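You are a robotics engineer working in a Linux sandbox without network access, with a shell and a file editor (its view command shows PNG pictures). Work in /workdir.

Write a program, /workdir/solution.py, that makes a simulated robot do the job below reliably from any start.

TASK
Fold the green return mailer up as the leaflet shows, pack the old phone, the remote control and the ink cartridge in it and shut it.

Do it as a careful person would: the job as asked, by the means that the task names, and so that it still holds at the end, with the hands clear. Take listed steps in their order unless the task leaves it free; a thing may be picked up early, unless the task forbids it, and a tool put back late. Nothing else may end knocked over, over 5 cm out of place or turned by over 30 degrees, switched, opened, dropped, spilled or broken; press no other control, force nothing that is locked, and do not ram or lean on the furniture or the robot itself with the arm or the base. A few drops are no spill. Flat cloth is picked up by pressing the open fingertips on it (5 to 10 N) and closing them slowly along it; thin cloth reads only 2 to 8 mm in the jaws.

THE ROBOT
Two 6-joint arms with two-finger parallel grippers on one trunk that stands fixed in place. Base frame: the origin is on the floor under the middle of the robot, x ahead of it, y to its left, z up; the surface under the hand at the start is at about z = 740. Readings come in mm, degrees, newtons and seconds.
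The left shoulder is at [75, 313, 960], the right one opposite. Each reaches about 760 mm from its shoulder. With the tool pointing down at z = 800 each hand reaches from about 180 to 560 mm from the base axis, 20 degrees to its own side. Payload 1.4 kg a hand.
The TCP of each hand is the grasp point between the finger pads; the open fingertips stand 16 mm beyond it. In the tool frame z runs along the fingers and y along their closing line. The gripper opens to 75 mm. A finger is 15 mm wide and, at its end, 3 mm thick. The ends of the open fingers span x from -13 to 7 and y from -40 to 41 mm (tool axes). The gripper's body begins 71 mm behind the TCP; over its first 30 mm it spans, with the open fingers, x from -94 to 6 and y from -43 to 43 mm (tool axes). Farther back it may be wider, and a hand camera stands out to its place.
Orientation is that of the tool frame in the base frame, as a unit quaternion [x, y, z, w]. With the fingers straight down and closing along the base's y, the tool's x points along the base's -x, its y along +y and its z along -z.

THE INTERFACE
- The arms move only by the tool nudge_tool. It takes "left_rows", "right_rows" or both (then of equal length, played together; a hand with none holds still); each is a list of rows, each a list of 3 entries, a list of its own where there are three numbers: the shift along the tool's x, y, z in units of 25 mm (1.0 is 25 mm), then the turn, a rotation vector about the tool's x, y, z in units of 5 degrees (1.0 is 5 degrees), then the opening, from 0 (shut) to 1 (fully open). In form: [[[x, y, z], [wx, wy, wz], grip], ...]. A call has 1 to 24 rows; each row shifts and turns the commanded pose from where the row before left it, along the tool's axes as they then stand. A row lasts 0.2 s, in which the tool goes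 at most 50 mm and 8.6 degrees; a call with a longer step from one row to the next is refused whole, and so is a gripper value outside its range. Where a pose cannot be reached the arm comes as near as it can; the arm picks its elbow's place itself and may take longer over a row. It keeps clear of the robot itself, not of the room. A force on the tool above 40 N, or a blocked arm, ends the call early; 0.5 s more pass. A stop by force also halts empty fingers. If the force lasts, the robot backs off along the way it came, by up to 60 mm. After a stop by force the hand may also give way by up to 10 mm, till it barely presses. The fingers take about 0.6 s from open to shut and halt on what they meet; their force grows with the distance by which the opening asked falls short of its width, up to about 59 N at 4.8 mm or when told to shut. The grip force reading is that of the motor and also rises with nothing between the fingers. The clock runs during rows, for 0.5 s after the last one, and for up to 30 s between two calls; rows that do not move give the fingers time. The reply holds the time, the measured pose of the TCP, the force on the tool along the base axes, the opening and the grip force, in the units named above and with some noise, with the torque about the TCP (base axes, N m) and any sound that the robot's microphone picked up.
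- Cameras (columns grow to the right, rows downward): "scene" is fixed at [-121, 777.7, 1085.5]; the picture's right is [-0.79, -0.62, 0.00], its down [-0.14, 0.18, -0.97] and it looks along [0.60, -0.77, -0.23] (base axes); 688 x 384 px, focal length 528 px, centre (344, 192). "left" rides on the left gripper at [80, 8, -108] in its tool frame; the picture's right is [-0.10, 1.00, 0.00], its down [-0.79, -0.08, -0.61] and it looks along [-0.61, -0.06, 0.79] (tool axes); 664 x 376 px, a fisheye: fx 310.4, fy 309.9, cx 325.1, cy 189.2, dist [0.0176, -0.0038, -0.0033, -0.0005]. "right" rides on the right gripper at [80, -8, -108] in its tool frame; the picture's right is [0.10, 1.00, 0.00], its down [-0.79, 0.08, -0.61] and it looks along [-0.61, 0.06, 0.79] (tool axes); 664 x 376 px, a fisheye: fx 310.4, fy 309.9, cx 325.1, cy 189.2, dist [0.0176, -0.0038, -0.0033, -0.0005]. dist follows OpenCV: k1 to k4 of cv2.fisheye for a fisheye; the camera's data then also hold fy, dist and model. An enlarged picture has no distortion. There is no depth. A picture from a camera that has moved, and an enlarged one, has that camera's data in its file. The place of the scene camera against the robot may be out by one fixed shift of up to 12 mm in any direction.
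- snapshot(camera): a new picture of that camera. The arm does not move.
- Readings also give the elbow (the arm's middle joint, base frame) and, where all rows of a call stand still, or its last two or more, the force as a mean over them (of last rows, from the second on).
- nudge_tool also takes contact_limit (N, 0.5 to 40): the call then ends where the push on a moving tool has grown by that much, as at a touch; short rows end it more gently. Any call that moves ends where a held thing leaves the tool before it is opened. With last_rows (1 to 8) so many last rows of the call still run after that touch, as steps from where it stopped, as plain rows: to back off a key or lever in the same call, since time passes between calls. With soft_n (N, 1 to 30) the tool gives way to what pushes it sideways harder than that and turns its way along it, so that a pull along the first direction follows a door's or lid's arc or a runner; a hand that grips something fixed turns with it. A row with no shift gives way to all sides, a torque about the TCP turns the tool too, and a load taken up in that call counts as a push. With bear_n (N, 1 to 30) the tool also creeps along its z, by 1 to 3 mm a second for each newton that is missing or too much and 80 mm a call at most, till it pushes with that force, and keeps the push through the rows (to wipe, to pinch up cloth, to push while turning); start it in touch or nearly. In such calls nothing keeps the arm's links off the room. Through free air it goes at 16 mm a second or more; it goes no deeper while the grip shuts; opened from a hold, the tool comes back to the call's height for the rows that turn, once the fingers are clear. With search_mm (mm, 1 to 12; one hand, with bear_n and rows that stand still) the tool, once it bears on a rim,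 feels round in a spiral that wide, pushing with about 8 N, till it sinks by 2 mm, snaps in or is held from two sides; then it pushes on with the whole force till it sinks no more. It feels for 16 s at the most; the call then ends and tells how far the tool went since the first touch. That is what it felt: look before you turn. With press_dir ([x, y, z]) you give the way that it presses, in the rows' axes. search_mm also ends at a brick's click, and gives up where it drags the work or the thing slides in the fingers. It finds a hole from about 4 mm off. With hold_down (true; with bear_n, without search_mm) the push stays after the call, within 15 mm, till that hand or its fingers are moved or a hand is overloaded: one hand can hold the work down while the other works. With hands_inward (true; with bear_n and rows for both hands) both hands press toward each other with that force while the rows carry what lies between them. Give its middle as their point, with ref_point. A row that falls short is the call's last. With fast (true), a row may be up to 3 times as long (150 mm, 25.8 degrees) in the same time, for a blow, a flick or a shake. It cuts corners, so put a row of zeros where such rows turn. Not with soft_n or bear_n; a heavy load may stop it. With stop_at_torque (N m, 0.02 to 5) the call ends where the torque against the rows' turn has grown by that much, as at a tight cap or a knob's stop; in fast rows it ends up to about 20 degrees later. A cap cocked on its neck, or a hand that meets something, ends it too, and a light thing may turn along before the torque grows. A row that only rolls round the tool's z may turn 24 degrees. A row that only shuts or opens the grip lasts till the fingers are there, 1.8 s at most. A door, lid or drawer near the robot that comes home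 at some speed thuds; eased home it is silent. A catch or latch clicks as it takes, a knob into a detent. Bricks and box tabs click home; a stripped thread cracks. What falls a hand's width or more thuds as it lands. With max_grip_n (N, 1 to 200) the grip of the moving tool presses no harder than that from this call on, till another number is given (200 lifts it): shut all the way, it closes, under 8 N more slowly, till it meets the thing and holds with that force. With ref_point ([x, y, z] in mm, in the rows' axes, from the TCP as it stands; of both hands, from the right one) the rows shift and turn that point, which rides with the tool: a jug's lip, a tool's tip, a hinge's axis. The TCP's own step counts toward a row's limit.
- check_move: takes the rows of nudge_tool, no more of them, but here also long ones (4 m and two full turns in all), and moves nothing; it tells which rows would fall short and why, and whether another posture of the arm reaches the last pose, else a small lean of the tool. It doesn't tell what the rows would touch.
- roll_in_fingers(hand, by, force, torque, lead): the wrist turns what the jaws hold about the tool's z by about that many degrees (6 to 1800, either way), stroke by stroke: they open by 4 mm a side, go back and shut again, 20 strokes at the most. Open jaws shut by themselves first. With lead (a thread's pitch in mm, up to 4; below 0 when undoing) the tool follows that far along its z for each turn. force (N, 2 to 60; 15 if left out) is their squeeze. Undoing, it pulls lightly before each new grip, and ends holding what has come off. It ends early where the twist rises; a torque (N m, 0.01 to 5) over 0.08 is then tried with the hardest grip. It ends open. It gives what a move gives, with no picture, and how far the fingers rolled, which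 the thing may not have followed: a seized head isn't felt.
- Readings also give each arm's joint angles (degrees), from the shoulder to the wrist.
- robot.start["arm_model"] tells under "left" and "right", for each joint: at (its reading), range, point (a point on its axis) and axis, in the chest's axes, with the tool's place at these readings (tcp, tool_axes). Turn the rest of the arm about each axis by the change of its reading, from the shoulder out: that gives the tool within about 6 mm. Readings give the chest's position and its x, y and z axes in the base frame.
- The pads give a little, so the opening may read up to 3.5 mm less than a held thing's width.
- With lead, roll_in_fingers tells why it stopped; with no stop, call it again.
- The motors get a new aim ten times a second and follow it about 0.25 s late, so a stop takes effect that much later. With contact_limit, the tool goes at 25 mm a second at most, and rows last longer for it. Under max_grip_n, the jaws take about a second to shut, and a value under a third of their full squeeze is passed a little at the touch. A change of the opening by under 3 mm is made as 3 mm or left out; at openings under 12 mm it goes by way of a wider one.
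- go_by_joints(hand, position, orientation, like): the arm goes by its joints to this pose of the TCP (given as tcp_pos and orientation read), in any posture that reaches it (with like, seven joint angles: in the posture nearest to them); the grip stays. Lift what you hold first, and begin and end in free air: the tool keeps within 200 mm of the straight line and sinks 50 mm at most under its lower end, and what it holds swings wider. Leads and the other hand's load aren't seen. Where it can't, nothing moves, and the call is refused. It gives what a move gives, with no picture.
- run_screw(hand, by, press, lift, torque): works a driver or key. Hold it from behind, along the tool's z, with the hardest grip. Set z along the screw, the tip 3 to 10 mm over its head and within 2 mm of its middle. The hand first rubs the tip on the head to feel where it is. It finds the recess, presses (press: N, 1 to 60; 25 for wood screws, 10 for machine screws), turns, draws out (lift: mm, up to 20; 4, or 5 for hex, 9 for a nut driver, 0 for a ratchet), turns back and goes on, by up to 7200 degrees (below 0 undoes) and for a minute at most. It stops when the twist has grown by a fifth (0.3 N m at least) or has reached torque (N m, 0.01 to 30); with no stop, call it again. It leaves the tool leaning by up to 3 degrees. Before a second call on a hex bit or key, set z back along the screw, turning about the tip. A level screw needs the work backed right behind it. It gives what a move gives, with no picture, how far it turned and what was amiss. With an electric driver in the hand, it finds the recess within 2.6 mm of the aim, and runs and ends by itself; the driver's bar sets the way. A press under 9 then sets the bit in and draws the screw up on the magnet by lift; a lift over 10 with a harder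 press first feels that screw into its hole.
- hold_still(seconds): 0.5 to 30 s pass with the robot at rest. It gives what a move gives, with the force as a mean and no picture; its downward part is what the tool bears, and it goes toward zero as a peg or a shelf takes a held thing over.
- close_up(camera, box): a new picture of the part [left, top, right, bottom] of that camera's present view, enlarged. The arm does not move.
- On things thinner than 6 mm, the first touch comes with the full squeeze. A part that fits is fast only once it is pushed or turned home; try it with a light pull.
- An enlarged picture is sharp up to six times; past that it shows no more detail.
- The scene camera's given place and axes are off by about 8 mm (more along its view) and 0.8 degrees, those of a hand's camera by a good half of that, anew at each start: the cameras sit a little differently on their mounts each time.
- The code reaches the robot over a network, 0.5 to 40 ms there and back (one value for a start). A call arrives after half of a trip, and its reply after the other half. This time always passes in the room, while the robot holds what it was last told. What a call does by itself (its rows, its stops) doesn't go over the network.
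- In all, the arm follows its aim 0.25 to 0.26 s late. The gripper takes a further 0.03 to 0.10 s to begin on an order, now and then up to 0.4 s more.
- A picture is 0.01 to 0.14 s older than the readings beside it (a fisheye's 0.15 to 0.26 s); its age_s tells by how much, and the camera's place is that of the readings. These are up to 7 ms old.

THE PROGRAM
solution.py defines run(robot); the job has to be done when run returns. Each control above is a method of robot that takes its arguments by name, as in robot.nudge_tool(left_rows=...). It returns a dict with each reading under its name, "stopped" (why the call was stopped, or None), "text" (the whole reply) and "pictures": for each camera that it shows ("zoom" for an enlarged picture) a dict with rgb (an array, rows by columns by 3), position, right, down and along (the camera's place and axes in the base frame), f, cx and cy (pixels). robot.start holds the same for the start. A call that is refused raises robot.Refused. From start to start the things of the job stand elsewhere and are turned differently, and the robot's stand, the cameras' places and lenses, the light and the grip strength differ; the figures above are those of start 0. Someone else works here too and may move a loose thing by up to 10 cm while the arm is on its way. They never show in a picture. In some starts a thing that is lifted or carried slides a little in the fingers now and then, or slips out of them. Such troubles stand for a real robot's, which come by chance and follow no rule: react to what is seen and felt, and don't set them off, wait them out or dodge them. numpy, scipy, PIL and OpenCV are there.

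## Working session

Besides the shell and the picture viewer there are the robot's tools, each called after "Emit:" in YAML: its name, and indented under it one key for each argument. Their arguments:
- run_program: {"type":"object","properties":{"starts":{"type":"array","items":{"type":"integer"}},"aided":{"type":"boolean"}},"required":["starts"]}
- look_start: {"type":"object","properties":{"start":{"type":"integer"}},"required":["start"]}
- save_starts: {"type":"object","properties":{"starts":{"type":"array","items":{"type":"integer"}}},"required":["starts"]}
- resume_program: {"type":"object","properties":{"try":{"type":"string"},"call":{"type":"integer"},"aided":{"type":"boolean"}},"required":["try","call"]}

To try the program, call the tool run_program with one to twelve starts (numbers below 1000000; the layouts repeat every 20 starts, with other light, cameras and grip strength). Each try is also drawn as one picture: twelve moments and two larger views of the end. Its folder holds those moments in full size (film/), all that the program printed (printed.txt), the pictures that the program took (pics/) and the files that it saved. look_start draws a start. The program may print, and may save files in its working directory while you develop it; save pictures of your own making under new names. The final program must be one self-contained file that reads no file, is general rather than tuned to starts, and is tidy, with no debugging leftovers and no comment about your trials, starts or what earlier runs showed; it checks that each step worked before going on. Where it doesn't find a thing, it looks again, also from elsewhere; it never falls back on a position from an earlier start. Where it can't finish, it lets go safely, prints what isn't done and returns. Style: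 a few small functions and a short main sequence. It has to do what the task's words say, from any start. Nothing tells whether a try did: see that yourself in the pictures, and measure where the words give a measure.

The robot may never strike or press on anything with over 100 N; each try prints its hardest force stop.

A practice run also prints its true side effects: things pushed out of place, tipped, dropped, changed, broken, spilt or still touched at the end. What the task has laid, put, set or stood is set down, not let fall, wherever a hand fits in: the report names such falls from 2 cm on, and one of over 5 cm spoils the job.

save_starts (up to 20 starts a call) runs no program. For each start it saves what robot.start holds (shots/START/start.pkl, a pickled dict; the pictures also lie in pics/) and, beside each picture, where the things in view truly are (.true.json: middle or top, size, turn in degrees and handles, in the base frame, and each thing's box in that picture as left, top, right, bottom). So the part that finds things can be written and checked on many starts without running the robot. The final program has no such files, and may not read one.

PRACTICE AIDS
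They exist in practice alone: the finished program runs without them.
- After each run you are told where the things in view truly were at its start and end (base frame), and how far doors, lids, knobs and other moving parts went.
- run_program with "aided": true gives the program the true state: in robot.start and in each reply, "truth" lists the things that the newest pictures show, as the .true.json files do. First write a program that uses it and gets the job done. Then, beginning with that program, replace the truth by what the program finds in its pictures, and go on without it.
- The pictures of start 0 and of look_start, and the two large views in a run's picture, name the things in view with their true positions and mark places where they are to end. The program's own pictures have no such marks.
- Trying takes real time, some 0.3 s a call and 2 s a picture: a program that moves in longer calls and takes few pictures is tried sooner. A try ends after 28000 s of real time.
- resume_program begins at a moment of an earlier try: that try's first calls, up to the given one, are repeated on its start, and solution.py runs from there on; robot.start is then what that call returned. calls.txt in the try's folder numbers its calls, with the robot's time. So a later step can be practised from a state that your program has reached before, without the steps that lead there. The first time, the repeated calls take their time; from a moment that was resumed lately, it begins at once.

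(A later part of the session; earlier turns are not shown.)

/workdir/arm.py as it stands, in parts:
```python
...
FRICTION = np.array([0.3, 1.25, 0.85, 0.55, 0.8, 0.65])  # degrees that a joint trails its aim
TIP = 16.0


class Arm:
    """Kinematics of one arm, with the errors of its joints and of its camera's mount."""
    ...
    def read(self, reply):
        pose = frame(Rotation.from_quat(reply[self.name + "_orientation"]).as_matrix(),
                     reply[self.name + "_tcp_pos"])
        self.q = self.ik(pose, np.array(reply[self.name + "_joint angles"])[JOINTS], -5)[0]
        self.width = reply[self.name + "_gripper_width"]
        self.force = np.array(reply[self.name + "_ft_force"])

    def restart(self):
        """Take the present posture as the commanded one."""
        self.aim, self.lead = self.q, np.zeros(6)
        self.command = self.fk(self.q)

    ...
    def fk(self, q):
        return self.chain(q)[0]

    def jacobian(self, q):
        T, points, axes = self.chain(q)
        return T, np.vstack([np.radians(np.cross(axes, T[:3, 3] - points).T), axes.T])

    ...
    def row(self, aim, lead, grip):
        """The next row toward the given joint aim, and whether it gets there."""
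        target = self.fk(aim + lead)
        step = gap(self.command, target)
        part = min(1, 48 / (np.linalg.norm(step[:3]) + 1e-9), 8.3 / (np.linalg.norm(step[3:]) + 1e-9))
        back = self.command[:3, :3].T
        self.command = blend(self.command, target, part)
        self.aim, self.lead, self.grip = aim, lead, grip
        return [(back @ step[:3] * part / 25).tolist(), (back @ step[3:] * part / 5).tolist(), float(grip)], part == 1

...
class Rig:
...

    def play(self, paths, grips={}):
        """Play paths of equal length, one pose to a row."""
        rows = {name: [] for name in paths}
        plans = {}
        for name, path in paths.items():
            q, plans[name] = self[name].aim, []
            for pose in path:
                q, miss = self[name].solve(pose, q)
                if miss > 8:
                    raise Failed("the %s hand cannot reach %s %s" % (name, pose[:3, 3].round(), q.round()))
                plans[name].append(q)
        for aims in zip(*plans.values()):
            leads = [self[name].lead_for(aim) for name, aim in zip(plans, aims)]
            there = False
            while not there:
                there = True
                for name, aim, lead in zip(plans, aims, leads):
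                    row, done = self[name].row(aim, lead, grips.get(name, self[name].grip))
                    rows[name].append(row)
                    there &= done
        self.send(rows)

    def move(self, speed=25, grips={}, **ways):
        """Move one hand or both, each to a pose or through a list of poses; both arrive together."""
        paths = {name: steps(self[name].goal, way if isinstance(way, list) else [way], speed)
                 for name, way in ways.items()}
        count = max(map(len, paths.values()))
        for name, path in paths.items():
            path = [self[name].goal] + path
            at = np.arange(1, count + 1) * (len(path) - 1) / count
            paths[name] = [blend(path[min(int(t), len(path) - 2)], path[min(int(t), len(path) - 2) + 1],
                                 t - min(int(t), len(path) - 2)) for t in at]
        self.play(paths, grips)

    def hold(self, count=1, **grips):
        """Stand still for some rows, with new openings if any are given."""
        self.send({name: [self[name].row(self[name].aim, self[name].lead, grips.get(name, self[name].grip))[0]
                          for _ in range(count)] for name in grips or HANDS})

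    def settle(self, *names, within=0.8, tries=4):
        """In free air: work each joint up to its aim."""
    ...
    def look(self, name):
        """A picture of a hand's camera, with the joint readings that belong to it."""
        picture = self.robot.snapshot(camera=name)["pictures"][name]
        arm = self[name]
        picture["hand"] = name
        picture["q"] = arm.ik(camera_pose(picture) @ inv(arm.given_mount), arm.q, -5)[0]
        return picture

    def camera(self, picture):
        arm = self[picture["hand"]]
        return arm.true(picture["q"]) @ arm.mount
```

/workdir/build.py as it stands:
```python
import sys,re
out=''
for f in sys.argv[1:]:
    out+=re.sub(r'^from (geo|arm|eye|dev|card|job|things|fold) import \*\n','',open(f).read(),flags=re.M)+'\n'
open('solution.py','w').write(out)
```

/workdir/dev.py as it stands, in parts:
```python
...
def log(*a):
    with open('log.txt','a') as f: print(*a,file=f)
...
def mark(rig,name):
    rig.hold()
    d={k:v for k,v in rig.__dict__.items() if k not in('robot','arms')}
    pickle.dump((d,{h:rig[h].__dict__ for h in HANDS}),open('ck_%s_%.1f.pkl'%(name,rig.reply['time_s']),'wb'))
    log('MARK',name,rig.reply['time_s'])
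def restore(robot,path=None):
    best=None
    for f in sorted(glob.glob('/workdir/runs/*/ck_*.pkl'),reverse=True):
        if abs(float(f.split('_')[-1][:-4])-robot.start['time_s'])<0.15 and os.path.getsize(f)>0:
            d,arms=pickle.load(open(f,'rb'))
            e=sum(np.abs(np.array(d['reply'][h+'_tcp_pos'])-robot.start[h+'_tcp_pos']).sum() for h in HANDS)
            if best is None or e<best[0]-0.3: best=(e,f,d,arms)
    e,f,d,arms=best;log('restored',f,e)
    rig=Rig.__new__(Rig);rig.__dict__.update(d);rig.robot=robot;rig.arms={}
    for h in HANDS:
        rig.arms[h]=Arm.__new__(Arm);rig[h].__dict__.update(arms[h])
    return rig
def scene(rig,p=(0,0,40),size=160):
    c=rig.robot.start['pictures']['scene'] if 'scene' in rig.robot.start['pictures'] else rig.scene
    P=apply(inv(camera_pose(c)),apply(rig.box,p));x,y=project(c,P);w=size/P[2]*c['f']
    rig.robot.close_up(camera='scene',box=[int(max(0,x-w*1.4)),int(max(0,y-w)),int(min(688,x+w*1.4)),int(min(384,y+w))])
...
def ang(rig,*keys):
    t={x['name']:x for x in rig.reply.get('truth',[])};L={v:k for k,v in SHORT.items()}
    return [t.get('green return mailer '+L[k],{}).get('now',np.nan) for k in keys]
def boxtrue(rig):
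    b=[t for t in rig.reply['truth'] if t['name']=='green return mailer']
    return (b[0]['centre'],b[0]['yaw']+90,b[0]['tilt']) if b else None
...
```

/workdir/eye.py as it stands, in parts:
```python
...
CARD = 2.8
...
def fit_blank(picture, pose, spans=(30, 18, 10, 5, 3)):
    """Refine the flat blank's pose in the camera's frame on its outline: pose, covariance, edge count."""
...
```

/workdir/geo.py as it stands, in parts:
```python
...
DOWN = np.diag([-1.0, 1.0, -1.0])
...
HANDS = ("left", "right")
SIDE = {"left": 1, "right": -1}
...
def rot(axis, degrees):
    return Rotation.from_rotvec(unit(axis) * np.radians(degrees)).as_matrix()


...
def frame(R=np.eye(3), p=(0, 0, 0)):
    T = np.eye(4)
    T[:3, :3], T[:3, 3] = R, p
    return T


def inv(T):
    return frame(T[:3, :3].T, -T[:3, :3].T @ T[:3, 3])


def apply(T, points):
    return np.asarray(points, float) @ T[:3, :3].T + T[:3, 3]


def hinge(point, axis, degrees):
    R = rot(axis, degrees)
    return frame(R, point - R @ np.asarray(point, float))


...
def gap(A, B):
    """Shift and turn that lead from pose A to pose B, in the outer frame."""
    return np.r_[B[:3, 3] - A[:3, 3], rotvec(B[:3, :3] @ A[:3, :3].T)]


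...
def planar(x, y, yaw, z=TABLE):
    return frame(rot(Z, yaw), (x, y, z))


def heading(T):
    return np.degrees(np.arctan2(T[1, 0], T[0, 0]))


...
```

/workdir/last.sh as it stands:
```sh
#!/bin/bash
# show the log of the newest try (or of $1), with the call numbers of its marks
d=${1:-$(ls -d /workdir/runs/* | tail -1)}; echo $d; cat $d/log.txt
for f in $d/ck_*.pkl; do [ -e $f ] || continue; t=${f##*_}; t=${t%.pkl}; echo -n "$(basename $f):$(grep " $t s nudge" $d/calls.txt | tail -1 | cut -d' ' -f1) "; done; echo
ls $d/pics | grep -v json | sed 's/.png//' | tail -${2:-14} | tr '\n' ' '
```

```bash
cd /workdir && cat > t.py <<'E'
from eye import *
import pickle
np.set_printoptions(precision=2,suppress=True,linewidth=200)
S=pickle.load(open('shots/5/start.pkl','rb'));A={h:Arm(S,h) for h in HANDS}
D=pickle.load(open('runs/015_start5/stiff.pkl','rb'));E=[];T=[]
for h,c,q,F,M in D:
    _,J=A[h].jacobian(q);tau=-np.degrees(J[:3].T@F)/1000-J[3:].T@np.array(M)
    E.append(np.radians(c-q));T.append(tau)
    if h=='left':print(c-q,tau)
E=np.array(E);T=np.array(T)
for j in range(6): print(j,np.polyfit(E[:,j],T[:,j],1))
E
python3 t.py
```

```text
[ 0.28  0.59  0.62 -0.66 -1.01 -0.74] [ 0.28  0.59  0.35 -0.04 -0.1  -0.09]
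[-0.05  0.68 -0.58  0.38 -0.7  -0.75] [-0.39 -0.53 -1.79 -0.92  0.19 -0.21]
[-0.1   1.38  0.31 -1.08 -0.66 -0.47] [ 0.15  0.81  0.5   0.16 -0.05 -0.02]
[-0.15  2.27  0.31 -1.85 -0.68 -0.44] [ 0.31  1.99  0.53  0.06  0.09 -0.12]
[ 0.05  3.02  0.35 -2.52 -0.01 -0.45] [ 0.34  3.26  0.54 -0.04  0.35 -0.14]
0 [-30.17   0.07]
1 [57.76 -0.61]
2 [48.86 -0.22]
3 [-16.49  -0.54]
4 [12.76  0.11]
5 [15.18  0.07]
```

```bash
cd /workdir && python3 - <<'E'
import re
s=open('arm.py').read()
s=s.replace('''TIP = 16.0
''','''STIFFNESS = np.array([80, 80, 80, 10, 10, 10]) * 1000 * np.radians(1) ** 2  # N mm for a degree of lag and of turn
TIP = 16.0
''')
s=s.replace('''        self.aim, self.lead = self.q, np.zeros(6)
''','''        self.aim, self.lead, self.push = self.q, np.zeros(6), np.zeros(3)
''')
s=s.replace('''        target = self.fk(aim + lead)
''','''        target = self.fk(aim + lead + self.push @ self.jacobian(aim)[1][:3] / STIFFNESS)
''')
open('arm.py','w').write(s)
s=open('dev.py').read()
s=s.replace("rig[h].__dict__.update(arms[h])","rig[h].push=np.zeros(3);rig[h].__dict__.update(arms[h])")
s=re.sub(r"def tool\(.*?\n    return frame.*?\n","",s,flags=re.S)
s=s.replace("from eye import *","from fold import *")
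s+='''
def note(rig,tag,h=None,keys=(),at=(0,0,TIP)):
    rig.hold(1)
    b=boxtrue(rig)
    log(tag,'' if h is None else apply(inv(rig.box)@rig[h].pose,at),' '.join('%s=%.0f'%(k,a) for k,a in zip(keys,ang(rig,*keys))),b and '%d,%d,%d y%d t%d'%(*b[0],b[1],b[2]))
'''
open('dev.py','w').write(s)
E
cat > fold.py <<'E'
from eye import *
# ------------------------------------------------------------- hand poses

def tool(p, lean=0, toward=0, yaw=0, at=(0, 0, TIP)):
    """The hand with its point `at` on p, turned by yaw and leaning toward the heading `toward`."""
    R = rot(rot(Z, toward) @ Y, lean) @ rot(Z, yaw) @ DOWN
    return frame(R, np.array(p, float) - R @ np.array(at, float))


def standing(p, lean=0, toward=0, yaw=0):
    """The shut hand with the lowest corner of its fingertips at the height of p."""
    pose = tool(p, lean, toward, yaw)
    lowest = apply(pose, [(x, y, TIP) for x in (-5, 6) for y in (-2.5, 2.5)])[:, 2].min()
    return frame(p=(p[2] - lowest) * Z) @ pose


def raised(pose, height):
    return frame(p=height * Z) @ pose


def press(rig, force, **poses):
    """Set shut fingertips on the card from above and keep them bearing on it."""
    rig.move(speed=35, grips={name: 0 for name in poses}, **{name: raised(p, 40) for name, p in poses.items()})
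    rig.move(speed=12, **{name: raised(p, 6) for name, p in poses.items()})
    rig.settle(*poses, within=1.5, tries=2)
    rig.move(speed=4, **{name: raised(p, -0.5) for name, p in poses.items()})
    for name in poses:
        rig[name].push = -force * Z
    rig.hold(2)


def lift(rig, height, *names):
    """Stop bearing down and rise."""
    for name in names:
        rig[name].push = np.zeros(3)
    rig.move(speed=15, **{name: raised(rig[name].goal, height) for name in names})
E
cat > exp.py <<'E'
def trial(robot):
    rig=restore(robot);B=rig.box
    grab=lambda B:{h:B@standing((0,SIDE[h]*135,CARD),0,0,-60*SIDE[h]) for h in HANDS}
    press(rig,6,**grab(B));note(rig,'press','left');log(rig['left'].force,rig['right'].force)
    B=planar(320,0,0);rig.move(speed=8,**grab(B));note(rig,'drag','left');log(rig['left'].force,rig['right'].force,gap(rig['left'].goal,rig['left'].pose))
    lift(rig,60,*HANDS)
    rig.move(right=B@tool((0,-100,120)));rig.hold(1);v=rig.look('right');P,_,n=fit_blank(v,inv(rig.camera(v))@B);P=rig.camera(v)@P
    log('seen',gap(B,P),n);B=rig.box=planar(P[0,3],P[1,3],heading(P));mark(rig,'dragged')
    F=(0,-22.5,TIP)
    def R(p,lean,at=F,speed=6):
        rig.move(right=B@tool(p,lean,-90,0,at),speed=speed);note(rig,np.r_[p,lean],'right',('B','Lid','rw'),at)
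    press(rig,8,left=B@standing((165,55,CARD),15,150,0))
    rig.move(right=B@tool((194,-156,40),8,-90,0,F),grips={'right':.6});R((194,-156,8),8);rig.settle('right');rig.robot.snapshot(camera='right')
    R((194,-156,.3),8);R((194,-140,.5),8)
    for a,l in((10,8),(25,10),(40,15)):
        R((194,-87-54*np.cos(np.radians(a)),.5+60*np.sin(np.radians(a))),l)
    R((194,-170,45),20,speed=12)
    lift(rig,50,'left');press(rig,8,left=B@standing((-35,70,CARD),35,110,-70))
    F=(0,0,TIP);rig.move(right=B@tool((194,-170,20),55,-90),grips={'right':0});R((194,-150,5),55,F);rig.settle('right');mark(rig,'wing')
    R((194,-112,4),55,F)
    rig.robot.snapshot(camera='right');scene(rig,(100,0,60))
    for a,v in((10,-108),(20,-104),(35,-100),(55,-100),(75,-100),(90,-100),(106,-100)):
        R((56.5+138*np.cos(np.radians(a))+3*np.sin(np.radians(a)),v,138*np.sin(np.radians(a))),55,F,speed=10)
    rig.robot.snapshot(camera='right');scene(rig,(50,0,100))
    R((100,-100,140),50,F,speed=12);rig.hold(10);R((100,-170,140),50,F,speed=12)
    rig.robot.snapshot(camera='right');scene(rig,(50,0,100));mark(rig,'back')
E
cat > b.sh <<'E'
#!/bin/bash
cd /workdir && python3 build.py geo.py arm.py eye.py $(ls card.py 2>/dev/null) fold.py $(ls things.py 2>/dev/null) dev.py ${1:-exp.py} && python3 -c "import ast;ast.parse(open('solution.py').read())"
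E
chmod +x b.sh; ./b.sh
```

```text
(no output)
```

Emit:
resume_program:
  try: "007_start5"
  call: 47
  aided: true

```text
start 5: the program ran to its end; ended at 139 s after 83 calls; force stops 0; side effects: return box is still touched; picture: runs/016_start5/film.png
truly, at the start (base frame, mm): green return mailer middle [303.0, 58.0, 741.0], turned -92.0 degrees; old phone middle [527.0, -242.0, 748.0], turned -64.0 degrees; green return mailer inside top [307.0, 57.0, 743.0], turned -92.0 degrees; remote control middle [517.0, 308.0, 748.0], turned -3.0 degrees; ink cartridge middle [599.0, 212.0, 748.0], turned -90.0 degrees; green return mailer right wall top middle [297.0, -117.0, 741.0], turned to 0.0 degrees (shut 90.0, open 0.0); green return mailer right outer wall middle [298.0, -77.0, 741.0], turned to -0.0 degrees (shut 90.0, open 0.0); green return mailer right inner wall middle [295.0, -156.0, 741.0], turned to 0.0 degrees (shut 90.0, open 0.0); green return mailer right back ear middle [390.0, -66.0, 741.0], turned to 0.0 degrees (shut 90.0, open 0.0); green return mailer right front ear middle [207.0, -59.0, 741.0], turned to -0.0 degrees (shut 90.0, open 0.0); green return mailer right lid wing middle [483.0, -63.0, 741.0], turned to 0.0 degrees (shut 90.0, open 0.0); green return mailer back wall middle [397.0, 54.0, 741.0], turned to -0.0 degrees (shut 90.0, open 0.0); green return mailer front wall middle [211.0, 61.0, 741.0], turned to -0.0 degrees (shut 90.0, open 0.0); green return mailer lid middle [488.0, 51.0, 741.0], turned to -0.0 degrees (shut 90.0, open 0.0); green return mailer left inner wall middle [311.0, 271.0, 741.0], turned to 0.0 degrees (shut 90.0, open 0.0); green return mailer left back ear middle [399.0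, 174.0, 741.0], turned to 0.0 degrees (shut 90.0, open 0.0)
truly, at the end (base frame, mm): green return mailer middle [331.0, 30.0, 741.0], turned -82.0 degrees; old phone middle [527.0, -242.0, 748.0], turned -64.0 degrees; green return mailer inside top [334.0, 30.0, 743.0], turned -82.0 degrees; remote control middle [517.0, 308.0, 748.0], turned -3.0 degrees; ink cartridge middle [599.0, 212.0, 748.0], turned -90.0 degrees; green return mailer left outer wall middle [312.0, 164.0, 741.0], turned to 0.0 degrees (shut 90.0, open 0.0); green return mailer left front ear middle [223.0, 136.0, 742.0], turned to 0.0 degrees (shut 90.0, open 0.0); green return mailer front wall middle [239.0, 17.0, 742.0], turned to 0.1 degrees (shut 90.0, open 0.0); green return mailer left wall top middle [306.0, 203.0, 742.0], turned to 0.1 degrees (shut 90.0, open 0.0); green return mailer left back ear middle [405.0, 162.0, 742.0], turned to 0.1 degrees (shut 90.0, open 0.0); green return mailer left inner wall middle [301.0, 242.0, 742.0], turned to -0.0 degrees (shut 90.0, open 0.0); green return mailer back wall middle [423.0, 43.0, 742.0], turned to -0.0 degrees (shut 90.0, open 0.0); green return mailer right inner wall middle [360.0, -182.0, 742.0], turned to -0.0 degrees (shut 90.0, open 0.0); green return mailer right wall top middle [355.0, -143.0, 742.0], turned to 0.2 degrees (shut 90.0, open 0.0); green return mailer right back ear middle [438.0, -76.0, 742.0], turned to 0.0 degrees (shut 90.0, open 0.0); green return mailer right outer wall middle [349.0, -104.0, 742.0], turned to 0.0 degrees (shut 90.0, open 0.0)
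truly, parts that move: green return mailer right wall top turns from 90 (shut) to 0 (open) degrees: 0 at the start, 0 to 0.2 on the way, 0.2 at the end; green return mailer right outer wall turns from 90 (shut) to 0 (open) degrees: -0 at the start, -0 to -0 on the way, 0 at the end; green return mailer right inner wall turns from 90 (shut) to 0 (open) degrees: 0 at the start, 0 to 0 on the way, -0 at the end; green return mailer right back ear turns from 90 (shut) to 0 (open) degrees: 0 at the start, 0 to 0 on the way, 0 at the end; green return mailer right front ear turns from 90 (shut) to 0 (open) degrees: -0 at the start, -0 to -0 on the way, 0 at the end; green return mailer right lid wing turns from 90 (shut) to 0 (open) degrees: 0 at the start, 0 to 5.1 on the way, 0.6 at the end; green return mailer back wall turns from 90 (shut) to 0 (open) degrees: -0 at the start, -0 to -0 on the way, -0 at the end; green return mailer front wall turns from 90 (shut) to 0 (open) degrees: -0 at the start, -0 to 0.1 on the way, 0.1 at the end
```

```bash
cd /workdir && ./last.sh
```

```text
/workdir/runs/016_start5
restored /workdir/runs/007_start5/ck_cal_54.8.pkl 0.3000000000000682
press [ -3.  135.3   2.1]  303,58,741 y-2 t0
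[ 0.1 -0.3 11.1] [ 2.3  4.1 11.4]
drag [ 9.5 99.   3.3]  318,26,741 y1 t0
[-5.   6.2  8.5] [1.6 6.7 5. ] [-13.1  18.    0.4   4.4   2.6   0.4]
seen [-10.4  21.7   1.   -0.    0.2  -0.1] 192
MARK dragged 71.2
[ 194 -156    8    8] [ 194.3 -155.8    8.9] B=-0 Lid=0 rw=0 319,24,742 y1 t0
[ 194.  -156.     0.3    8. ] [ 190.6 -157.    -0. ] B=-0 Lid=0 rw=0 319,24,742 y1 t0
[ 194.  -140.     0.5    8. ] [ 194.1 -145.9    0.3] B=-0 Lid=0 rw=-0 319,24,742 y1 t0
[ 194.  -140.2   10.9    8. ] [ 193.4 -141.7   10.4] B=-0 Lid=0 rw=1 319,24,742 y1 t0
[ 194.  -135.9   25.9   10. ] [ 195.9 -135.1   23.3] B=-0 Lid=0 rw=1 319,24,742 y1 t0
[ 194.  -128.4   39.1   15. ] [ 189.1 -129.6   32.2] B=-0 Lid=0 rw=1 319,24,742 y1 t0
[ 194 -170   45   20] [ 190.9 -170.4   41.2] B=-0 Lid=0 rw=1 319,24,742 y1 t0
[ 194 -150    5   55] [ 191.6 -150.7    2.8] B=-0 Lid=0 rw=1 319,24,741 y1 t0
MARK wing 113.6
[ 194 -112    4   55] [ 190.8 -113.5    2.8] B=-0 Lid=-0 rw=1 330,30,741 y8 t0
[ 192.9 -108.    24.    55. ] [ 190.8 -109.    19.6] B=-0 Lid=-0 rw=1 330,30,741 y8 t0
[ 187.2 -104.    47.2   55. ] [ 184.6 -105.1   42.9] B=-0 Lid=-0 rw=1 330,30,741 y8 t0
[ 171.3 -100.    79.2   55. ] [ 167.2 -100.8   74.1] B=-0 Lid=nan rw=1 330,30,741 y8 t0
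[ 138.1 -100.   113.    55. ] [ 134.5 -102.3  109.6] B=-0 Lid=nan rw=1 330,30,741 y8 t0
[  95.1 -100.   133.3   55. ] [  93.5 -101.9  130.8] B=-0 Lid=nan rw=nan 330,30,741 y8 t0
[  59.5 -100.   138.    55. ] [  57.2 -100.6  134.8] B=-0 Lid=nan rw=nan 330,30,741 y8 t0
[  21.3 -100.   132.7   55. ] [  20.4 -101.7  132.4] B=-0 Lid=nan rw=nan 330,30,741 y8 t0
[ 100 -100  140   50] [ 99.2 -99.7 139.3] B=-0 Lid=nan rw=nan 331,30,741 y8 t0
[ 100 -170  140   50] [  99.1 -170.   140.4] B=-0 Lid=nan rw=nan 331,30,741 y8 t0
MARK back 139.5
ck_back_139.5.pkl:130 ck_dragged_71.2.pkl:61 ck_wing_113.6.pkl:102 
073_right 090_right 126_right 127_zoom 144_right 145_zoom 152_right 153_zoom 
```

```bash
cd /workdir && python3 - <<'E'
s=open('arm.py').read()
s=s.replace('''    def play(self, paths, grips={}):
        """Play paths of equal length, one pose to a row."""''','''    def play(self, paths, grips, pushes):
        """Play paths of equal length, one pose to a row, while the pushes change evenly to the given ones."""''')
s=s.replace('''        for aims in zip(*plans.values()):
''','''        for done, aims in enumerate(zip(*plans.values())):
            for name, push in pushes.items():
                self[name].push = self[name].push + (push - self[name].push) / (len(plans[name]) - done)
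''')
s=s.replace('''                    row, done = self[name].row(aim, lead, grips.get(name, self[name].grip))
                    rows[name].append(row)
                    there &= done
''','''                    row, reached = self[name].row(aim, lead, grips.get(name, self[name].grip))
                    rows[name].append(row)
                    there &= reached
''')
s=s.replace("def move(self, speed=25, grips={}, **ways):","def move(self, speed=25, grips={}, pushes={}, **ways):")
s=s.replace("self.play(paths, grips)","self.play(paths, grips, pushes)")
open('arm.py','w').write(s)
E
cat > exp.py <<'E'
def trial(robot):
    rig=restore(robot);B=rig.box
    F=(0,-22.5,TIP)
    def R(p,lean,at=F,speed=6,push=(0,0,0)):
        rig.move(right=B@tool(p,lean,-90,0,at),speed=speed,pushes={'right':B[:3,:3]@push});note(rig,np.r_[p,lean],'right',('B','Lid','rw'),at)
    press(rig,12,left=B@standing((165,55,CARD),15,150,0))
    rig.move(right=B@tool((194,-156,40),8,-90,0,F),grips={'right':.6});R((194,-156,8),8);rig.settle('right');rig.robot.snapshot(camera='right')
    R((194,-156,0),8);mark(rig,'w0');R((194,-148,0),8,push=(0,5,0));rig.robot.snapshot(camera='right')
    for a,l in((8,8),(16,8),(25,10),(40,15)):
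        c,s=np.cos(np.radians(a)),np.sin(np.radians(a))
        R((194,-87-61*c,63*s),l,push=(0,5*c,-5*s))
    rig.robot.snapshot(camera='right')
    R((194,-170,45),20,speed=12)
    if ang(rig,'rw')[0]<10: return
    lift(rig,50,'left');press(rig,8,left=B@standing((-35,70,CARD),35,110,-70))
    F=(0,0,TIP);rig.move(right=B@tool((194,-170,20),55,-90),grips={'right':0});R((194,-150,5),55,F);rig.settle('right');mark(rig,'wing')
    R((194,-112,4),55,F)
    rig.robot.snapshot(camera='right');scene(rig,(100,0,60))
    for a,v in((10,-108),(20,-104),(35,-100),(55,-100),(75,-100),(90,-100),(106,-100)):
        R((56.5+138*np.cos(np.radians(a))+3*np.sin(np.radians(a)),v,138*np.sin(np.radians(a))),55,F,speed=10)
    rig.robot.snapshot(camera='right');scene(rig,(50,0,100))
    R((100,-100,140),50,F,speed=12);rig.hold(10);R((100,-170,140),50,F,speed=12)
    rig.robot.snapshot(camera='right');scene(rig,(50,0,100));mark(rig,'back')
E
./b.sh
```

```text
(no output)
```

Emit:
resume_program:
  try: "016_start5"
  call: 61
  aided: true

```text
start 5: the program ran to its end; ended at 99 s after 31 calls; force stops 0; side effects: return box lid is still touched; picture: runs/017_start5/film.png
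truly, at the start (base frame, mm): green return mailer middle [303.0, 58.0, 741.0], turned -92.0 degrees; old phone middle [527.0, -242.0, 748.0], turned -64.0 degrees; green return mailer inside top [307.0, 57.0, 743.0], turned -92.0 degrees; remote control middle [517.0, 308.0, 748.0], turned -3.0 degrees; ink cartridge middle [599.0, 212.0, 748.0], turned -90.0 degrees; green return mailer right wall top middle [297.0, -117.0, 741.0], turned to 0.0 degrees (shut 90.0, open 0.0); green return mailer right outer wall middle [298.0, -77.0, 741.0], turned to -0.0 degrees (shut 90.0, open 0.0); green return mailer right inner wall middle [295.0, -156.0, 741.0], turned to 0.0 degrees (shut 90.0, open 0.0); green return mailer right back ear middle [390.0, -66.0, 741.0], turned to 0.0 degrees (shut 90.0, open 0.0); green return mailer right front ear middle [207.0, -59.0, 741.0], turned to -0.0 degrees (shut 90.0, open 0.0); green return mailer right lid wing middle [483.0, -63.0, 741.0], turned to 0.0 degrees (shut 90.0, open 0.0); green return mailer back wall middle [397.0, 54.0, 741.0], turned to -0.0 degrees (shut 90.0, open 0.0); green return mailer front wall middle [211.0, 61.0, 741.0], turned to -0.0 degrees (shut 90.0, open 0.0); green return mailer lid middle [488.0, 51.0, 741.0], turned to -0.0 degrees (shut 90.0, open 0.0); green return mailer left inner wall middle [311.0, 271.0, 741.0], turned to 0.0 degrees (shut 90.0, open 0.0); green return mailer left back ear middle [399.0, 174.0, 741.0], turned to 0.0 degrees (shut 90.0, open 0.0)
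truly, at the end (base frame, mm): green return mailer middle [319.0, 24.0, 742.0], turned -89.0 degrees; old phone middle [527.0, -242.0, 748.0], turned -64.0 degrees; green return mailer inside top [323.0, 24.0, 743.0], turned -89.0 degrees; remote control middle [517.0, 308.0, 748.0], turned -3.0 degrees; ink cartridge middle [599.0, 212.0, 748.0], turned -90.0 degrees; green return mailer lid middle [504.0, 27.0, 741.0], turned to 0.0 degrees (shut 90.0, open 0.0); green return mailer left lid wing middle [502.0, 141.0, 742.0], turned to 0.1 degrees (shut 90.0, open 0.0); green return mailer right lid wing middle [504.0, -88.0, 741.0], turned to 0.0 degrees (shut 90.0, open 0.0); green return mailer back wall middle [412.0, 26.0, 741.0], turned to -0.0 degrees (shut 90.0, open 0.0); green return mailer left back ear middle [409.0, 146.0, 742.0], turned to 0.1 degrees (shut 90.0, open 0.0); green return mailer right back ear middle [412.0, -95.0, 742.0], turned to 0.0 degrees (shut 90.0, open 0.0); green return mailer tuck flap middle [591.0, 28.0, 742.0], turned to 0.0 degrees (shut 90.0, open 0.0); green return mailer left outer wall middle [318.0, 159.0, 741.0], turned to 0.0 degrees (shut 90.0, open 0.0); green return mailer right outer wall middle [321.0, -111.0, 742.0], turned to -0.0 degrees (shut 90.0, open 0.0); green return mailer right wall top middle [321.0, -150.0, 742.0], turned to 0.2 degrees (shut 90.0, open 0.0); green return mailer left wall top middle [317.0, 199.0, 742.0], turned to 0.1 degrees (shut 90.0, open 0.0)
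truly, parts that move: green return mailer right wall top turns from 90 (shut) to 0 (open) degrees: 0 at the start, 0 to 0.2 on the way, 0.2 at the end; green return mailer right outer wall turns from 90 (shut) to 0 (open) degrees: -0 at the start, -0 to -0 on the way, -0 at the end; green return mailer right inner wall turns from 90 (shut) to 0 (open) degrees: 0 at the start, 0 to 0 on the way, -0 at the end; green return mailer right back ear turns from 90 (shut) to 0 (open) degrees: 0 at the start, 0 to 0 on the way, 0 at the end; green return mailer right front ear turns from 90 (shut) to 0 (open) degrees: -0 at the start, -0 to -0 on the way, 0 at the end; green return mailer right lid wing turns from 90 (shut) to 0 (open) degrees: 0 at the start, 0 to 9.2 on the way, 0 at the end; green return mailer back wall turns from 90 (shut) to 0 (open) degrees: -0 at the start, -0 to -0 on the way, -0 at the end; green return mailer front wall turns from 90 (shut) to 0 (open) degrees: -0 at the start, -0 to 0.1 on the way, 0.1 at the end
```

```bash
cd /workdir && ./last.sh
```

```text
/workdir/runs/017_start5
restored /workdir/runs/016_start5/ck_dragged_71.2.pkl 0.19999999999998863
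[ 194 -156    8    8] [ 192.2 -156.6    5.6] B=-0 Lid=0 rw=0 319,24,742 y1 t0
[ 194 -156    0    8] [ 193.1 -155.8    0. ] B=-0 Lid=0 rw=0 319,24,742 y1 t0
MARK w0 88.3
[ 194 -148    0    8] [ 194.9 -144.2    1.5] B=-0 Lid=0 rw=0 319,24,742 y1 t0
[ 194.  -147.4    8.8    8. ] [ 195.4 -144.    10.4] B=-0 Lid=0 rw=8 319,24,742 y1 t0
[ 194.  -145.6   17.4    8. ] [ 195.7 -143.6   11.2] B=-0 Lid=0 rw=8 319,24,742 y1 t0
[ 194.  -142.3   26.6   10. ] [ 195.4 -144.2   12.9] B=-0 Lid=0 rw=9 319,24,742 y1 t0
[ 194.  -133.7   40.5   15. ] [ 188.2 -121.    25.6] B=-0 Lid=0 rw=-0 319,24,742 y1 t0
[ 194 -170   45   20] [ 190.7 -169.6   40.1] B=-0 Lid=0 rw=0 319,24,742 y1 t0
ck_w0_88.3.pkl:78 
092_right 098_right 109_right 
```

```bash
cd /workdir && python3 - <<'E'
import cv2,glob,numpy as np
a=[cv2.resize(cv2.imread(f'runs/017_start5/pics/{n}_right.png')[70:270,180:480],None,fx=1.6,fy=1.6,interpolation=cv2.INTER_CUBIC) for n in('092','098','109')]
cv2.imwrite('v/a.png',np.hstack(a))
E
tail -14 runs/017_start5/calls.txt | tr '\n' ';'
```

```text
79 89.3 s nudge_tool;80 90.0 s nudge_tool;81 90.0 s snapshot;82 91.1 s nudge_tool;83 91.8 s nudge_tool;84 92.8 s nudge_tool;85 93.5 s nudge_tool;86 94.6 s nudge_tool;87 95.4 s nudge_tool;88 96.5 s nudge_tool;89 97.2 s nudge_tool;90 97.3 s snapshot;91 98.6 s nudge_tool;92 99.3 s nudge_tool;
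```

View /workdir/v/a.png

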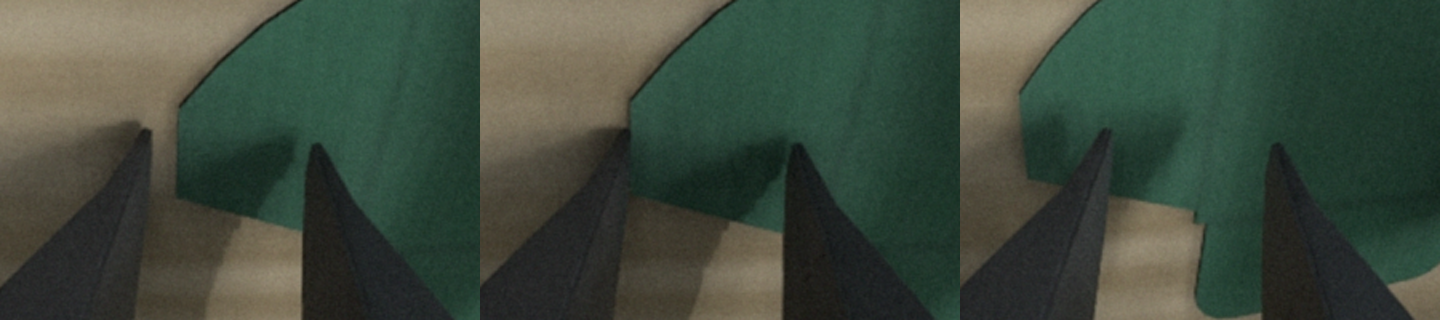

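```bash
cd /workdir && python3 - <<'E'
s=open('exp.py').read()
a=s.index("    press(rig,12");b=s.index("    R((194,-170,45)")
s=s[:a]+'''    def arc(a): return (194,-87-61*np.cos(np.radians(a)),63*np.sin(np.radians(a)))
    for k in range(2):
        R((194,-148,-1),8,push=(0,6,-1.5));R((194,-148,-1),8,push=(0,5,0))
        rig.move(right=[B@tool(arc(a),8,-90,0,F) for a in(10,20,30,40)],speed=8);note(rig,'up','right',('rw',),F)
        if ang(rig,'rw')[0]>15: break
        R((194,-160,30),8);R((194,-156,0),8)
    rig.robot.snapshot(camera='right')
'''+s[b:]
open('exp.py','w').write(s)
E
./b.sh
```

```text
(no output)
```

Emit:
resume_program:
  try: "017_start5"
  call: 78
  aided: true

```text
start 5: the program ran to its end; ended at 149 s after 61 calls; force stops 0; side effects: return box is still touched; picture: runs/018_start5/film.png
truly, at the start (base frame, mm): green return mailer middle [303.0, 58.0, 741.0], turned -92.0 degrees; old phone middle [527.0, -242.0, 748.0], turned -64.0 degrees; green return mailer inside top [307.0, 57.0, 743.0], turned -92.0 degrees; remote control middle [517.0, 308.0, 748.0], turned -3.0 degrees; ink cartridge middle [599.0, 212.0, 748.0], turned -90.0 degrees; green return mailer right wall top middle [297.0, -117.0, 741.0], turned to 0.0 degrees (shut 90.0, open 0.0); green return mailer right outer wall middle [298.0, -77.0, 741.0], turned to -0.0 degrees (shut 90.0, open 0.0); green return mailer right inner wall middle [295.0, -156.0, 741.0], turned to 0.0 degrees (shut 90.0, open 0.0); green return mailer right back ear middle [390.0, -66.0, 741.0], turned to 0.0 degrees (shut 90.0, open 0.0); green return mailer right front ear middle [207.0, -59.0, 741.0], turned to -0.0 degrees (shut 90.0, open 0.0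); green return mailer right lid wing middle [483.0, -63.0, 741.0], turned to 0.0 degrees (shut 90.0, open 0.0); green return mailer back wall middle [397.0, 54.0, 741.0], turned to -0.0 degrees (shut 90.0, open 0.0); green return mailer front wall middle [211.0, 61.0, 741.0], turned to -0.0 degrees (shut 90.0, open 0.0); green return mailer lid middle [488.0, 51.0, 741.0], turned to -0.0 degrees (shut 90.0, open 0.0); green return mailer left inner wall middle [311.0, 271.0, 741.0], turned to 0.0 degrees (shut 90.0, open 0.0); green return mailer left back ear middle [399.0, 174.0, 741.0], turned to 0.0 degrees (shut 90.0, open 0.0)
truly, at the end (base frame, mm): green return mailer middle [321.0, 25.0, 741.0], turned -88.0 degrees; old phone middle [527.0, -242.0, 748.0], turned -64.0 degrees; green return mailer inside top [325.0, 25.0, 743.0], turned -88.0 degrees; remote control middle [517.0, 308.0, 748.0], turned -3.0 degrees; ink cartridge middle [599.0, 212.0, 748.0], turned -90.0 degrees; green return mailer left outer wall middle [316.0, 160.0, 742.0], turned to 0.2 degrees (shut 90.0, open 0.0); green return mailer left front ear middle [225.0, 142.0, 742.0], turned to 0.3 degrees (shut 90.0, open 0.0); green return mailer front wall middle [228.0, 22.0, 742.0], turned to 0.1 degrees (shut 90.0, open 0.0); green return mailer left wall top middle [315.0, 200.0, 742.0], turned to 0.1 degrees (shut 90.0, open 0.0); green return mailer left back ear middle [409.0, 148.0, 742.0], turned to 0.1 degrees (shut 90.0, open 0.0); green return mailer left inner wall middle [314.0, 239.0, 742.0], turned to -0.0 degrees (shut 90.0, open 0.0); green return mailer back wall middle [414.0, 28.0, 742.0], turned to 0.1 degrees (shut 90.0, open 0.0); green return mailer right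 back ear middle [416.0, -92.0, 742.0], turned to 0.0 degrees (shut 90.0, open 0.0); green return mailer right wall top middle [326.0, -150.0, 742.0], turned to 0.2 degrees (shut 90.0, open 0.0); green return mailer right inner wall middle [327.0, -189.0, 742.0], turned to -0.0 degrees (shut 90.0, open 0.0); green return mailer right lid wing middle [508.0, -80.0, 755.0], turned to 28.9 degrees (shut 90.0, open 0.0)
truly, parts that move: green return mailer right wall top turns from 90 (shut) to 0 (open) degrees: 0 at the start, 0 to 0.2 on the way, 0.2 at the end; green return mailer right outer wall turns from 90 (shut) to 0 (open) degrees: -0 at the start, -0 to -0 on the way, -0 at the end; green return mailer right inner wall turns from 90 (shut) to 0 (open) degrees: 0 at the start, 0 to 0 on the way, -0 at the end; green return mailer right back ear turns from 90 (shut) to 0 (open) degrees: 0 at the start, 0 to 0 on the way, 0 at the end; green return mailer right front ear turns from 90 (shut) to 0 (open) degrees: -0 at the start, -0 to -0 on the way, 0 at the end; green return mailer right lid wing turns from 90 (shut) to 0 (open) degrees: 0 at the start, 0 to 57.2 on the way, 28.9 at the end; green return mailer back wall turns from 90 (shut) to 0 (open) degrees: -0 at the start, -0 to 11.6 on the way, 0.1 at the end; green return mailer front wall turns from 90 (shut) to 0 (open) degrees: -0 at the start, -0 to 0.1 on the way, 0.1 at the end
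```

```bash
cd /workdir && ./last.sh
```

```text
/workdir/runs/018_start5
restored /workdir/runs/017_start5/ck_w0_88.3.pkl 0.6999999999999176
[ 194 -148   -1    8] [ 193.1 -143.8   -0.2] B=-0 Lid=0 rw=0 319,24,742 y1 t0
[ 194 -148   -1    8] [ 193.4 -144.1    0.3] B=-0 Lid=0 rw=-0 319,24,742 y1 t0
up [ 195.1 -104.8   42.7] rw=8 319,24,742 y1 t0
[ 194 -160   30    8] [ 188.7 -159.7   25.5] B=-0 Lid=0 rw=8 319,24,742 y1 t0
[ 194 -156    0    8] [ 191.4 -155.9   -0.2] B=-0 Lid=0 rw=8 319,24,742 y1 t0
[ 194 -148   -1    8] [ 192.1 -142.3    0.3] B=-0 Lid=0 rw=7 319,24,742 y1 t0
[ 194 -148   -1    8] [ 192.4 -142.9    0.8] B=-0 Lid=0 rw=8 319,24,742 y1 t0
up [ 193.3 -118.9   43.9] rw=54 319,24,742 y1 t0
[ 194 -170   45   20] [ 190.9 -171.3   40.5] B=-0 Lid=0 rw=24 319,24,742 y1 t0
[ 194 -150    5   55] [ 193.3 -150.6    5.9] B=0 Lid=-0 rw=24 319,24,741 y1 t0
MARK wing 122.9
[ 194 -112    4   55] [ 193.6 -117.2    3.1] B=0 Lid=-0 rw=28 319,24,741 y1 t0
[ 192.9 -108.    24.    55. ] [ 189.8 -110.3   15. ] B=2 Lid=0 rw=39 319,24,741 y1 t0
[ 187.2 -104.    47.2   55. ] [ 185.2 -107.    36.8] B=5 Lid=1 rw=48 319,24,741 y1 t0
[ 171.3 -100.    79.2   55. ] [ 174.1 -106.9   65.7] B=12 Lid=5 rw=57 320,25,742 y2 t0
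[ 138.1 -100.   113.    55. ] [ 138.1 -102.3  106.1] B=0 Lid=-0 rw=29 321,25,741 y2 t0
[  95.1 -100.   133.3   55. ] [  95.4 -102.4  127.5] B=0 Lid=nan rw=29 321,25,741 y2 t0
[  59.5 -100.   138.    55. ] [  58.7 -101.6  135.6] B=0 Lid=nan rw=nan 321,25,741 y2 t0
[  21.3 -100.   132.7   55. ] [  21.7 -101.9  129.4] B=0 Lid=nan rw=nan 321,25,741 y2 t0
[ 100 -100  140   50] [ 98.1 -98.9 138.9] B=0 Lid=nan rw=29 321,25,741 y2 t0
[ 100 -170  140   50] [  98.3 -170.7  139.5] B=0 Lid=nan rw=29 321,25,741 y2 t0
MARK back 148.8
ck_back_148.8.pkl:139 ck_wing_122.9.pkl:111 
117_right 139_right 140_zoom 157_right 158_zoom 165_right 166_zoom 
```

```bash
cd /workdir
cat >> fold.py <<'E'


def pad(H, radius, angle, lean, yaw, up=0, width=45):
    """The open hand with its outer pad, `up` above the tip, on a point of the flap that turns about H."""
    point = rot(Y, -angle) @ X * radius
    return H @ tool(point, lean, 0, yaw, (0, -np.sign(yaw) * width / 2, TIP - up))
E
cat >> dev.py <<'E'
def sync(rig):
    rig.hold(1);b=boxtrue(rig)
    if b: rig.box=planar(b[0][0]-10.8,b[0][1]-2.3,b[1]-0.6)
    return rig.box
E
cat > exp.py <<'E'
def trial(robot):
    rig=restore(robot);lift(rig,60,'left');rig.move(right=tool((300,-200,860)));B=sync(rig)
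    press(rig,12,left=B@standing((35,65,CARD),30,90,-90))
    H=B@planar(-56.5,-45,180,0);h='right';L=73.2;yaw=-90
    def go(*ways,speed=8,push=0,down=0): rig.move(speed=speed,grips={h:.6},pushes={h:-H[:3,0]*push-down*Z},**{h:list(ways)})
    def P(r,a,lean=6,up=0): return pad(H,r,a,lean,yaw,up)
    F=(0,22.5,TIP)
    go(raised(P(L+6,0),50),speed=30);go(raised(P(L+6,0),8));rig.settle(h);rig.robot.snapshot(camera=h)
    for k in range(3):
        go(raised(P(L+6,0),-.5),speed=4);go(raised(P(L-2,0),-.5),speed=4,push=6,down=1);note(rig,'touch',h,('F',),F)
        go(*[P(L-2,a) for a in(10,20,30)],speed=12,push=5);note(rig,'up',h,('F',),F)
        go(raised(P(L+6,0),30));note(rig,'rel',h,('F',),F)
        if ang(rig,'F')[0]>4: break
    mark(rig,'f1')
    for top,wait in((60,0),(90,0),(120,0),(120,40),(145,0)):
        a0=ang(rig,'F')[0];up=min(20,L*np.sin(np.radians(a0)))
        def S(a,out=0): return frame(p=H[:3,0]*out)@(P(L,a,6,up) if a<=90 else P(L-up,a,6))
        go(S(a0,8),speed=15)
        go(*[S(a) for a in np.linspace(a0,top,8)],push=2 if top<70 else 0)
        if wait: rig.hold(wait)
        note(rig,top,h,('F',),F)
        go(S(min(top,90)-45 if top<100 else top-60,5),speed=10);note(rig,'rel',None,('F',));rig.hold(20);note(rig,'later',None,('F',))
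    rig.robot.snapshot(camera=h);scene(rig,(0,0,60))
E
./b.sh
```

```text
(no output)
```

Emit:
resume_program:
  try: "018_start5"
  call: 139
  aided: true

```text
start 5: the program ran to its end; ended at 162 s after 10 calls; force stops 0; side effects: return box is still touched; picture: runs/019_start5/film.png
truly, at the start (base frame, mm): green return mailer middle [303.0, 58.0, 741.0], turned -92.0 degrees; old phone middle [527.0, -242.0, 748.0], turned -64.0 degrees; green return mailer inside top [307.0, 57.0, 743.0], turned -92.0 degrees; remote control middle [517.0, 308.0, 748.0], turned -3.0 degrees; ink cartridge middle [599.0, 212.0, 748.0], turned -90.0 degrees; green return mailer right wall top middle [297.0, -117.0, 741.0], turned to 0.0 degrees (shut 90.0, open 0.0); green return mailer right outer wall middle [298.0, -77.0, 741.0], turned to -0.0 degrees (shut 90.0, open 0.0); green return mailer right inner wall middle [295.0, -156.0, 741.0], turned to 0.0 degrees (shut 90.0, open 0.0); green return mailer right back ear middle [390.0, -66.0, 741.0], turned to 0.0 degrees (shut 90.0, open 0.0); green return mailer right front ear middle [207.0, -59.0, 741.0], turned to -0.0 degrees (shut 90.0, open 0.0); green return mailer right lid wing middle [483.0, -63.0, 741.0], turned to 0.0 degrees (shut 90.0, open 0.0); green return mailer back wall middle [397.0, 54.0, 741.0], turned to -0.0 degrees (shut 90.0, open 0.0); green return mailer front wall middle [211.0, 61.0, 741.0], turned to -0.0 degrees (shut 90.0, open 0.0); green return mailer lid middle [488.0, 51.0, 741.0], turned to -0.0 degrees (shut 90.0, open 0.0); green return mailer left inner wall middle [311.0, 271.0, 741.0], turned to 0.0 degrees (shut 90.0, open 0.0); green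 return mailer left back ear middle [399.0, 174.0, 741.0], turned to 0.0 degrees (shut 90.0, open 0.0)
truly, at the end (base frame, mm): green return mailer middle [320.0, 25.0, 741.0], turned -88.0 degrees; old phone middle [527.0, -242.0, 748.0], turned -64.0 degrees; green return mailer inside top [324.0, 25.0, 743.0], turned -88.0 degrees; remote control middle [517.0, 308.0, 748.0], turned -3.0 degrees; ink cartridge middle [599.0, 212.0, 748.0], turned -90.0 degrees; green return mailer left outer wall middle [316.0, 160.0, 742.0], turned to 0.1 degrees (shut 90.0, open 0.0); green return mailer left back ear middle [408.0, 148.0, 742.0], turned to 0.1 degrees (shut 90.0, open 0.0); green return mailer right front ear middle [232.0, -98.0, 742.0], turned to 0.0 degrees (shut 90.0, open 0.0); green return mailer back wall middle [413.0, 28.0, 742.0], turned to 0.1 degrees (shut 90.0, open 0.0); green return mailer left wall top middle [315.0, 200.0, 742.0], turned to 0.1 degrees (shut 90.0, open 0.0); green return mailer front wall middle [228.0, 22.0, 742.0], turned to 0.1 degrees (shut 90.0, open 0.0); green return mailer right outer wall middle [324.0, -110.0, 742.0], turned to -0.0 degrees (shut 90.0, open 0.0); green return mailer left front ear middle [225.0, 142.0, 742.0], turned to 0.3 degrees (shut 90.0, open 0.0); green return mailer left inner wall middle [313.0, 239.0, 742.0], turned to -0.0 degrees (shut 90.0, open 0.0); green return mailer right wall top middle [326.0, -150.0, 742.0], turned to 0.2 degrees (shut 90.0, open 0.0); green return mailer left lid wing middle [500.0, 145.0, 742.0], turned to 0.1 degrees (shut 90.0, open 0.0)
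truly, parts that move: green return mailer right wall top turns from 90 (shut) to 0 (open) degrees: 0 at the start, 0 to 0.2 on the way, 0.2 at the end; green return mailer right outer wall turns from 90 (shut) to 0 (open) degrees: -0 at the start, -0 to -0 on the way, -0 at the end; green return mailer right inner wall turns from 90 (shut) to 0 (open) degrees: 0 at the start, 0 to 0 on the way, -0 at the end; green return mailer right back ear turns from 90 (shut) to 0 (open) degrees: 0 at the start, 0 to 0 on the way, 0 at the end; green return mailer right front ear turns from 90 (shut) to 0 (open) degrees: -0 at the start, -0 to -0 on the way, 0 at the end; green return mailer right lid wing turns from 90 (shut) to 0 (open) degrees: 0 at the start, 0 to 57.2 on the way, 28.9 at the end; green return mailer back wall turns from 90 (shut) to 0 (open) degrees: -0 at the start, -0 to 11.6 on the way, 0.1 at the end; green return mailer front wall turns from 90 (shut) to 0 (open) degrees: -0 at the start, -0 to 0.1 on the way, 0.1 at the end
```

```bash
cd /workdir && ./last.sh
```

```text
/workdir/runs/019_start5
restored /workdir/runs/018_start5/ck_back_148.8.pkl 0.49999999999992895
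FAILED ['stops so far: 1', "stopped in row 14 (right hand): the arm was blocked (arm near the robot's body); the commanded pose is now the measured one"]
ls: cannot access '/workdir/runs/019_start5/pics': No such file or directory
```

```bash
cd /workdir
cat > exp.py <<'E'
def trial(robot):
    rig=restore(robot);B=rig.box;h='right';s=-1
    press(rig,15,left=B@standing((0,5,CARD),15,110,-30));log(rig['left'].force)
    F=(6,s*22.5,TIP);K=('B','Lid','Tuck')
    def P(a,out=0,up=0,r=196):
        p=apply(hinge((56.5,0,1.4),Y,-a),(56.5+r,s*(82.4+out),0))
        R=rot(Y,-(15+a*.4))@rot(X,-s*8)@DOWN
        return B@frame(R,p-R@(np.array(F)-up*Z))
    def go(*ways,speed=8,push=0,down=0,grip=.6): rig.move(speed=speed,grips={h:grip},pushes={h:-s*B[:3,1]*push-down*Z},**{h:list(ways)})
    go(raised(P(0,6),50),speed=30);go(raised(P(0,6),8));rig.settle(h);rig.robot.snapshot(camera=h)
    go(raised(P(0,6),-.5),speed=4);mark(rig,'t0')
    go(raised(P(0,-2),-.5),speed=4,push=4,down=1);note(rig,'touch',h,K,F)
    go(*[P(a,-2) for a in(10,20,30)],speed=16,push=4);note(rig,'up',h,K,F)
    go(*[P(a,-2) for a in(40,50,60,68)],speed=16,push=4);note(rig,'up',h,K,F);rig.robot.snapshot(camera=h);scene(rig,(100,0,60))
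    go(P(68,30));note(rig,'rel',h,K,F);rig.hold(20);note(rig,'later',h,K,F)
    if ang(rig,'B')[0]<10: return
    mark(rig,'s1')
    lift(rig,50,'left');press(rig,10,left=B@standing((0,-s*140,CARD),30,90,-15));log(rig['left'].force)
    def S(a,v=65): return B@tool(apply(hinge((56.5,0,1.4),Y,-a),(250,s*v,-4)),50,s*100,0)
    a0=ang(rig,'B')[0]-8
    go(S(a0,130),speed=25,grip=0);go(S(a0),speed=15,grip=0)
    go(*[S(a) for a in np.linspace(a0,90,6)],speed=16,grip=0);note(rig,90,h,K)
    go(S(60),speed=16,grip=0);note(rig,'rel',h,K)
    go(*[S(a) for a in np.linspace(60,128,7)],speed=16,grip=0);note(rig,128,h,K);scene(rig,(30,0,80))
    go(*[S(a) for a in np.linspace(128,70,7)],speed=16,grip=0);note(rig,'rel',h,K);rig.hold(20);note(rig,'later',h,K)
    go(S(70,190),speed=25,grip=0);scene(rig,(30,0,80));mark(rig,'back')
E
./b.sh
```

```text
(no output)
```

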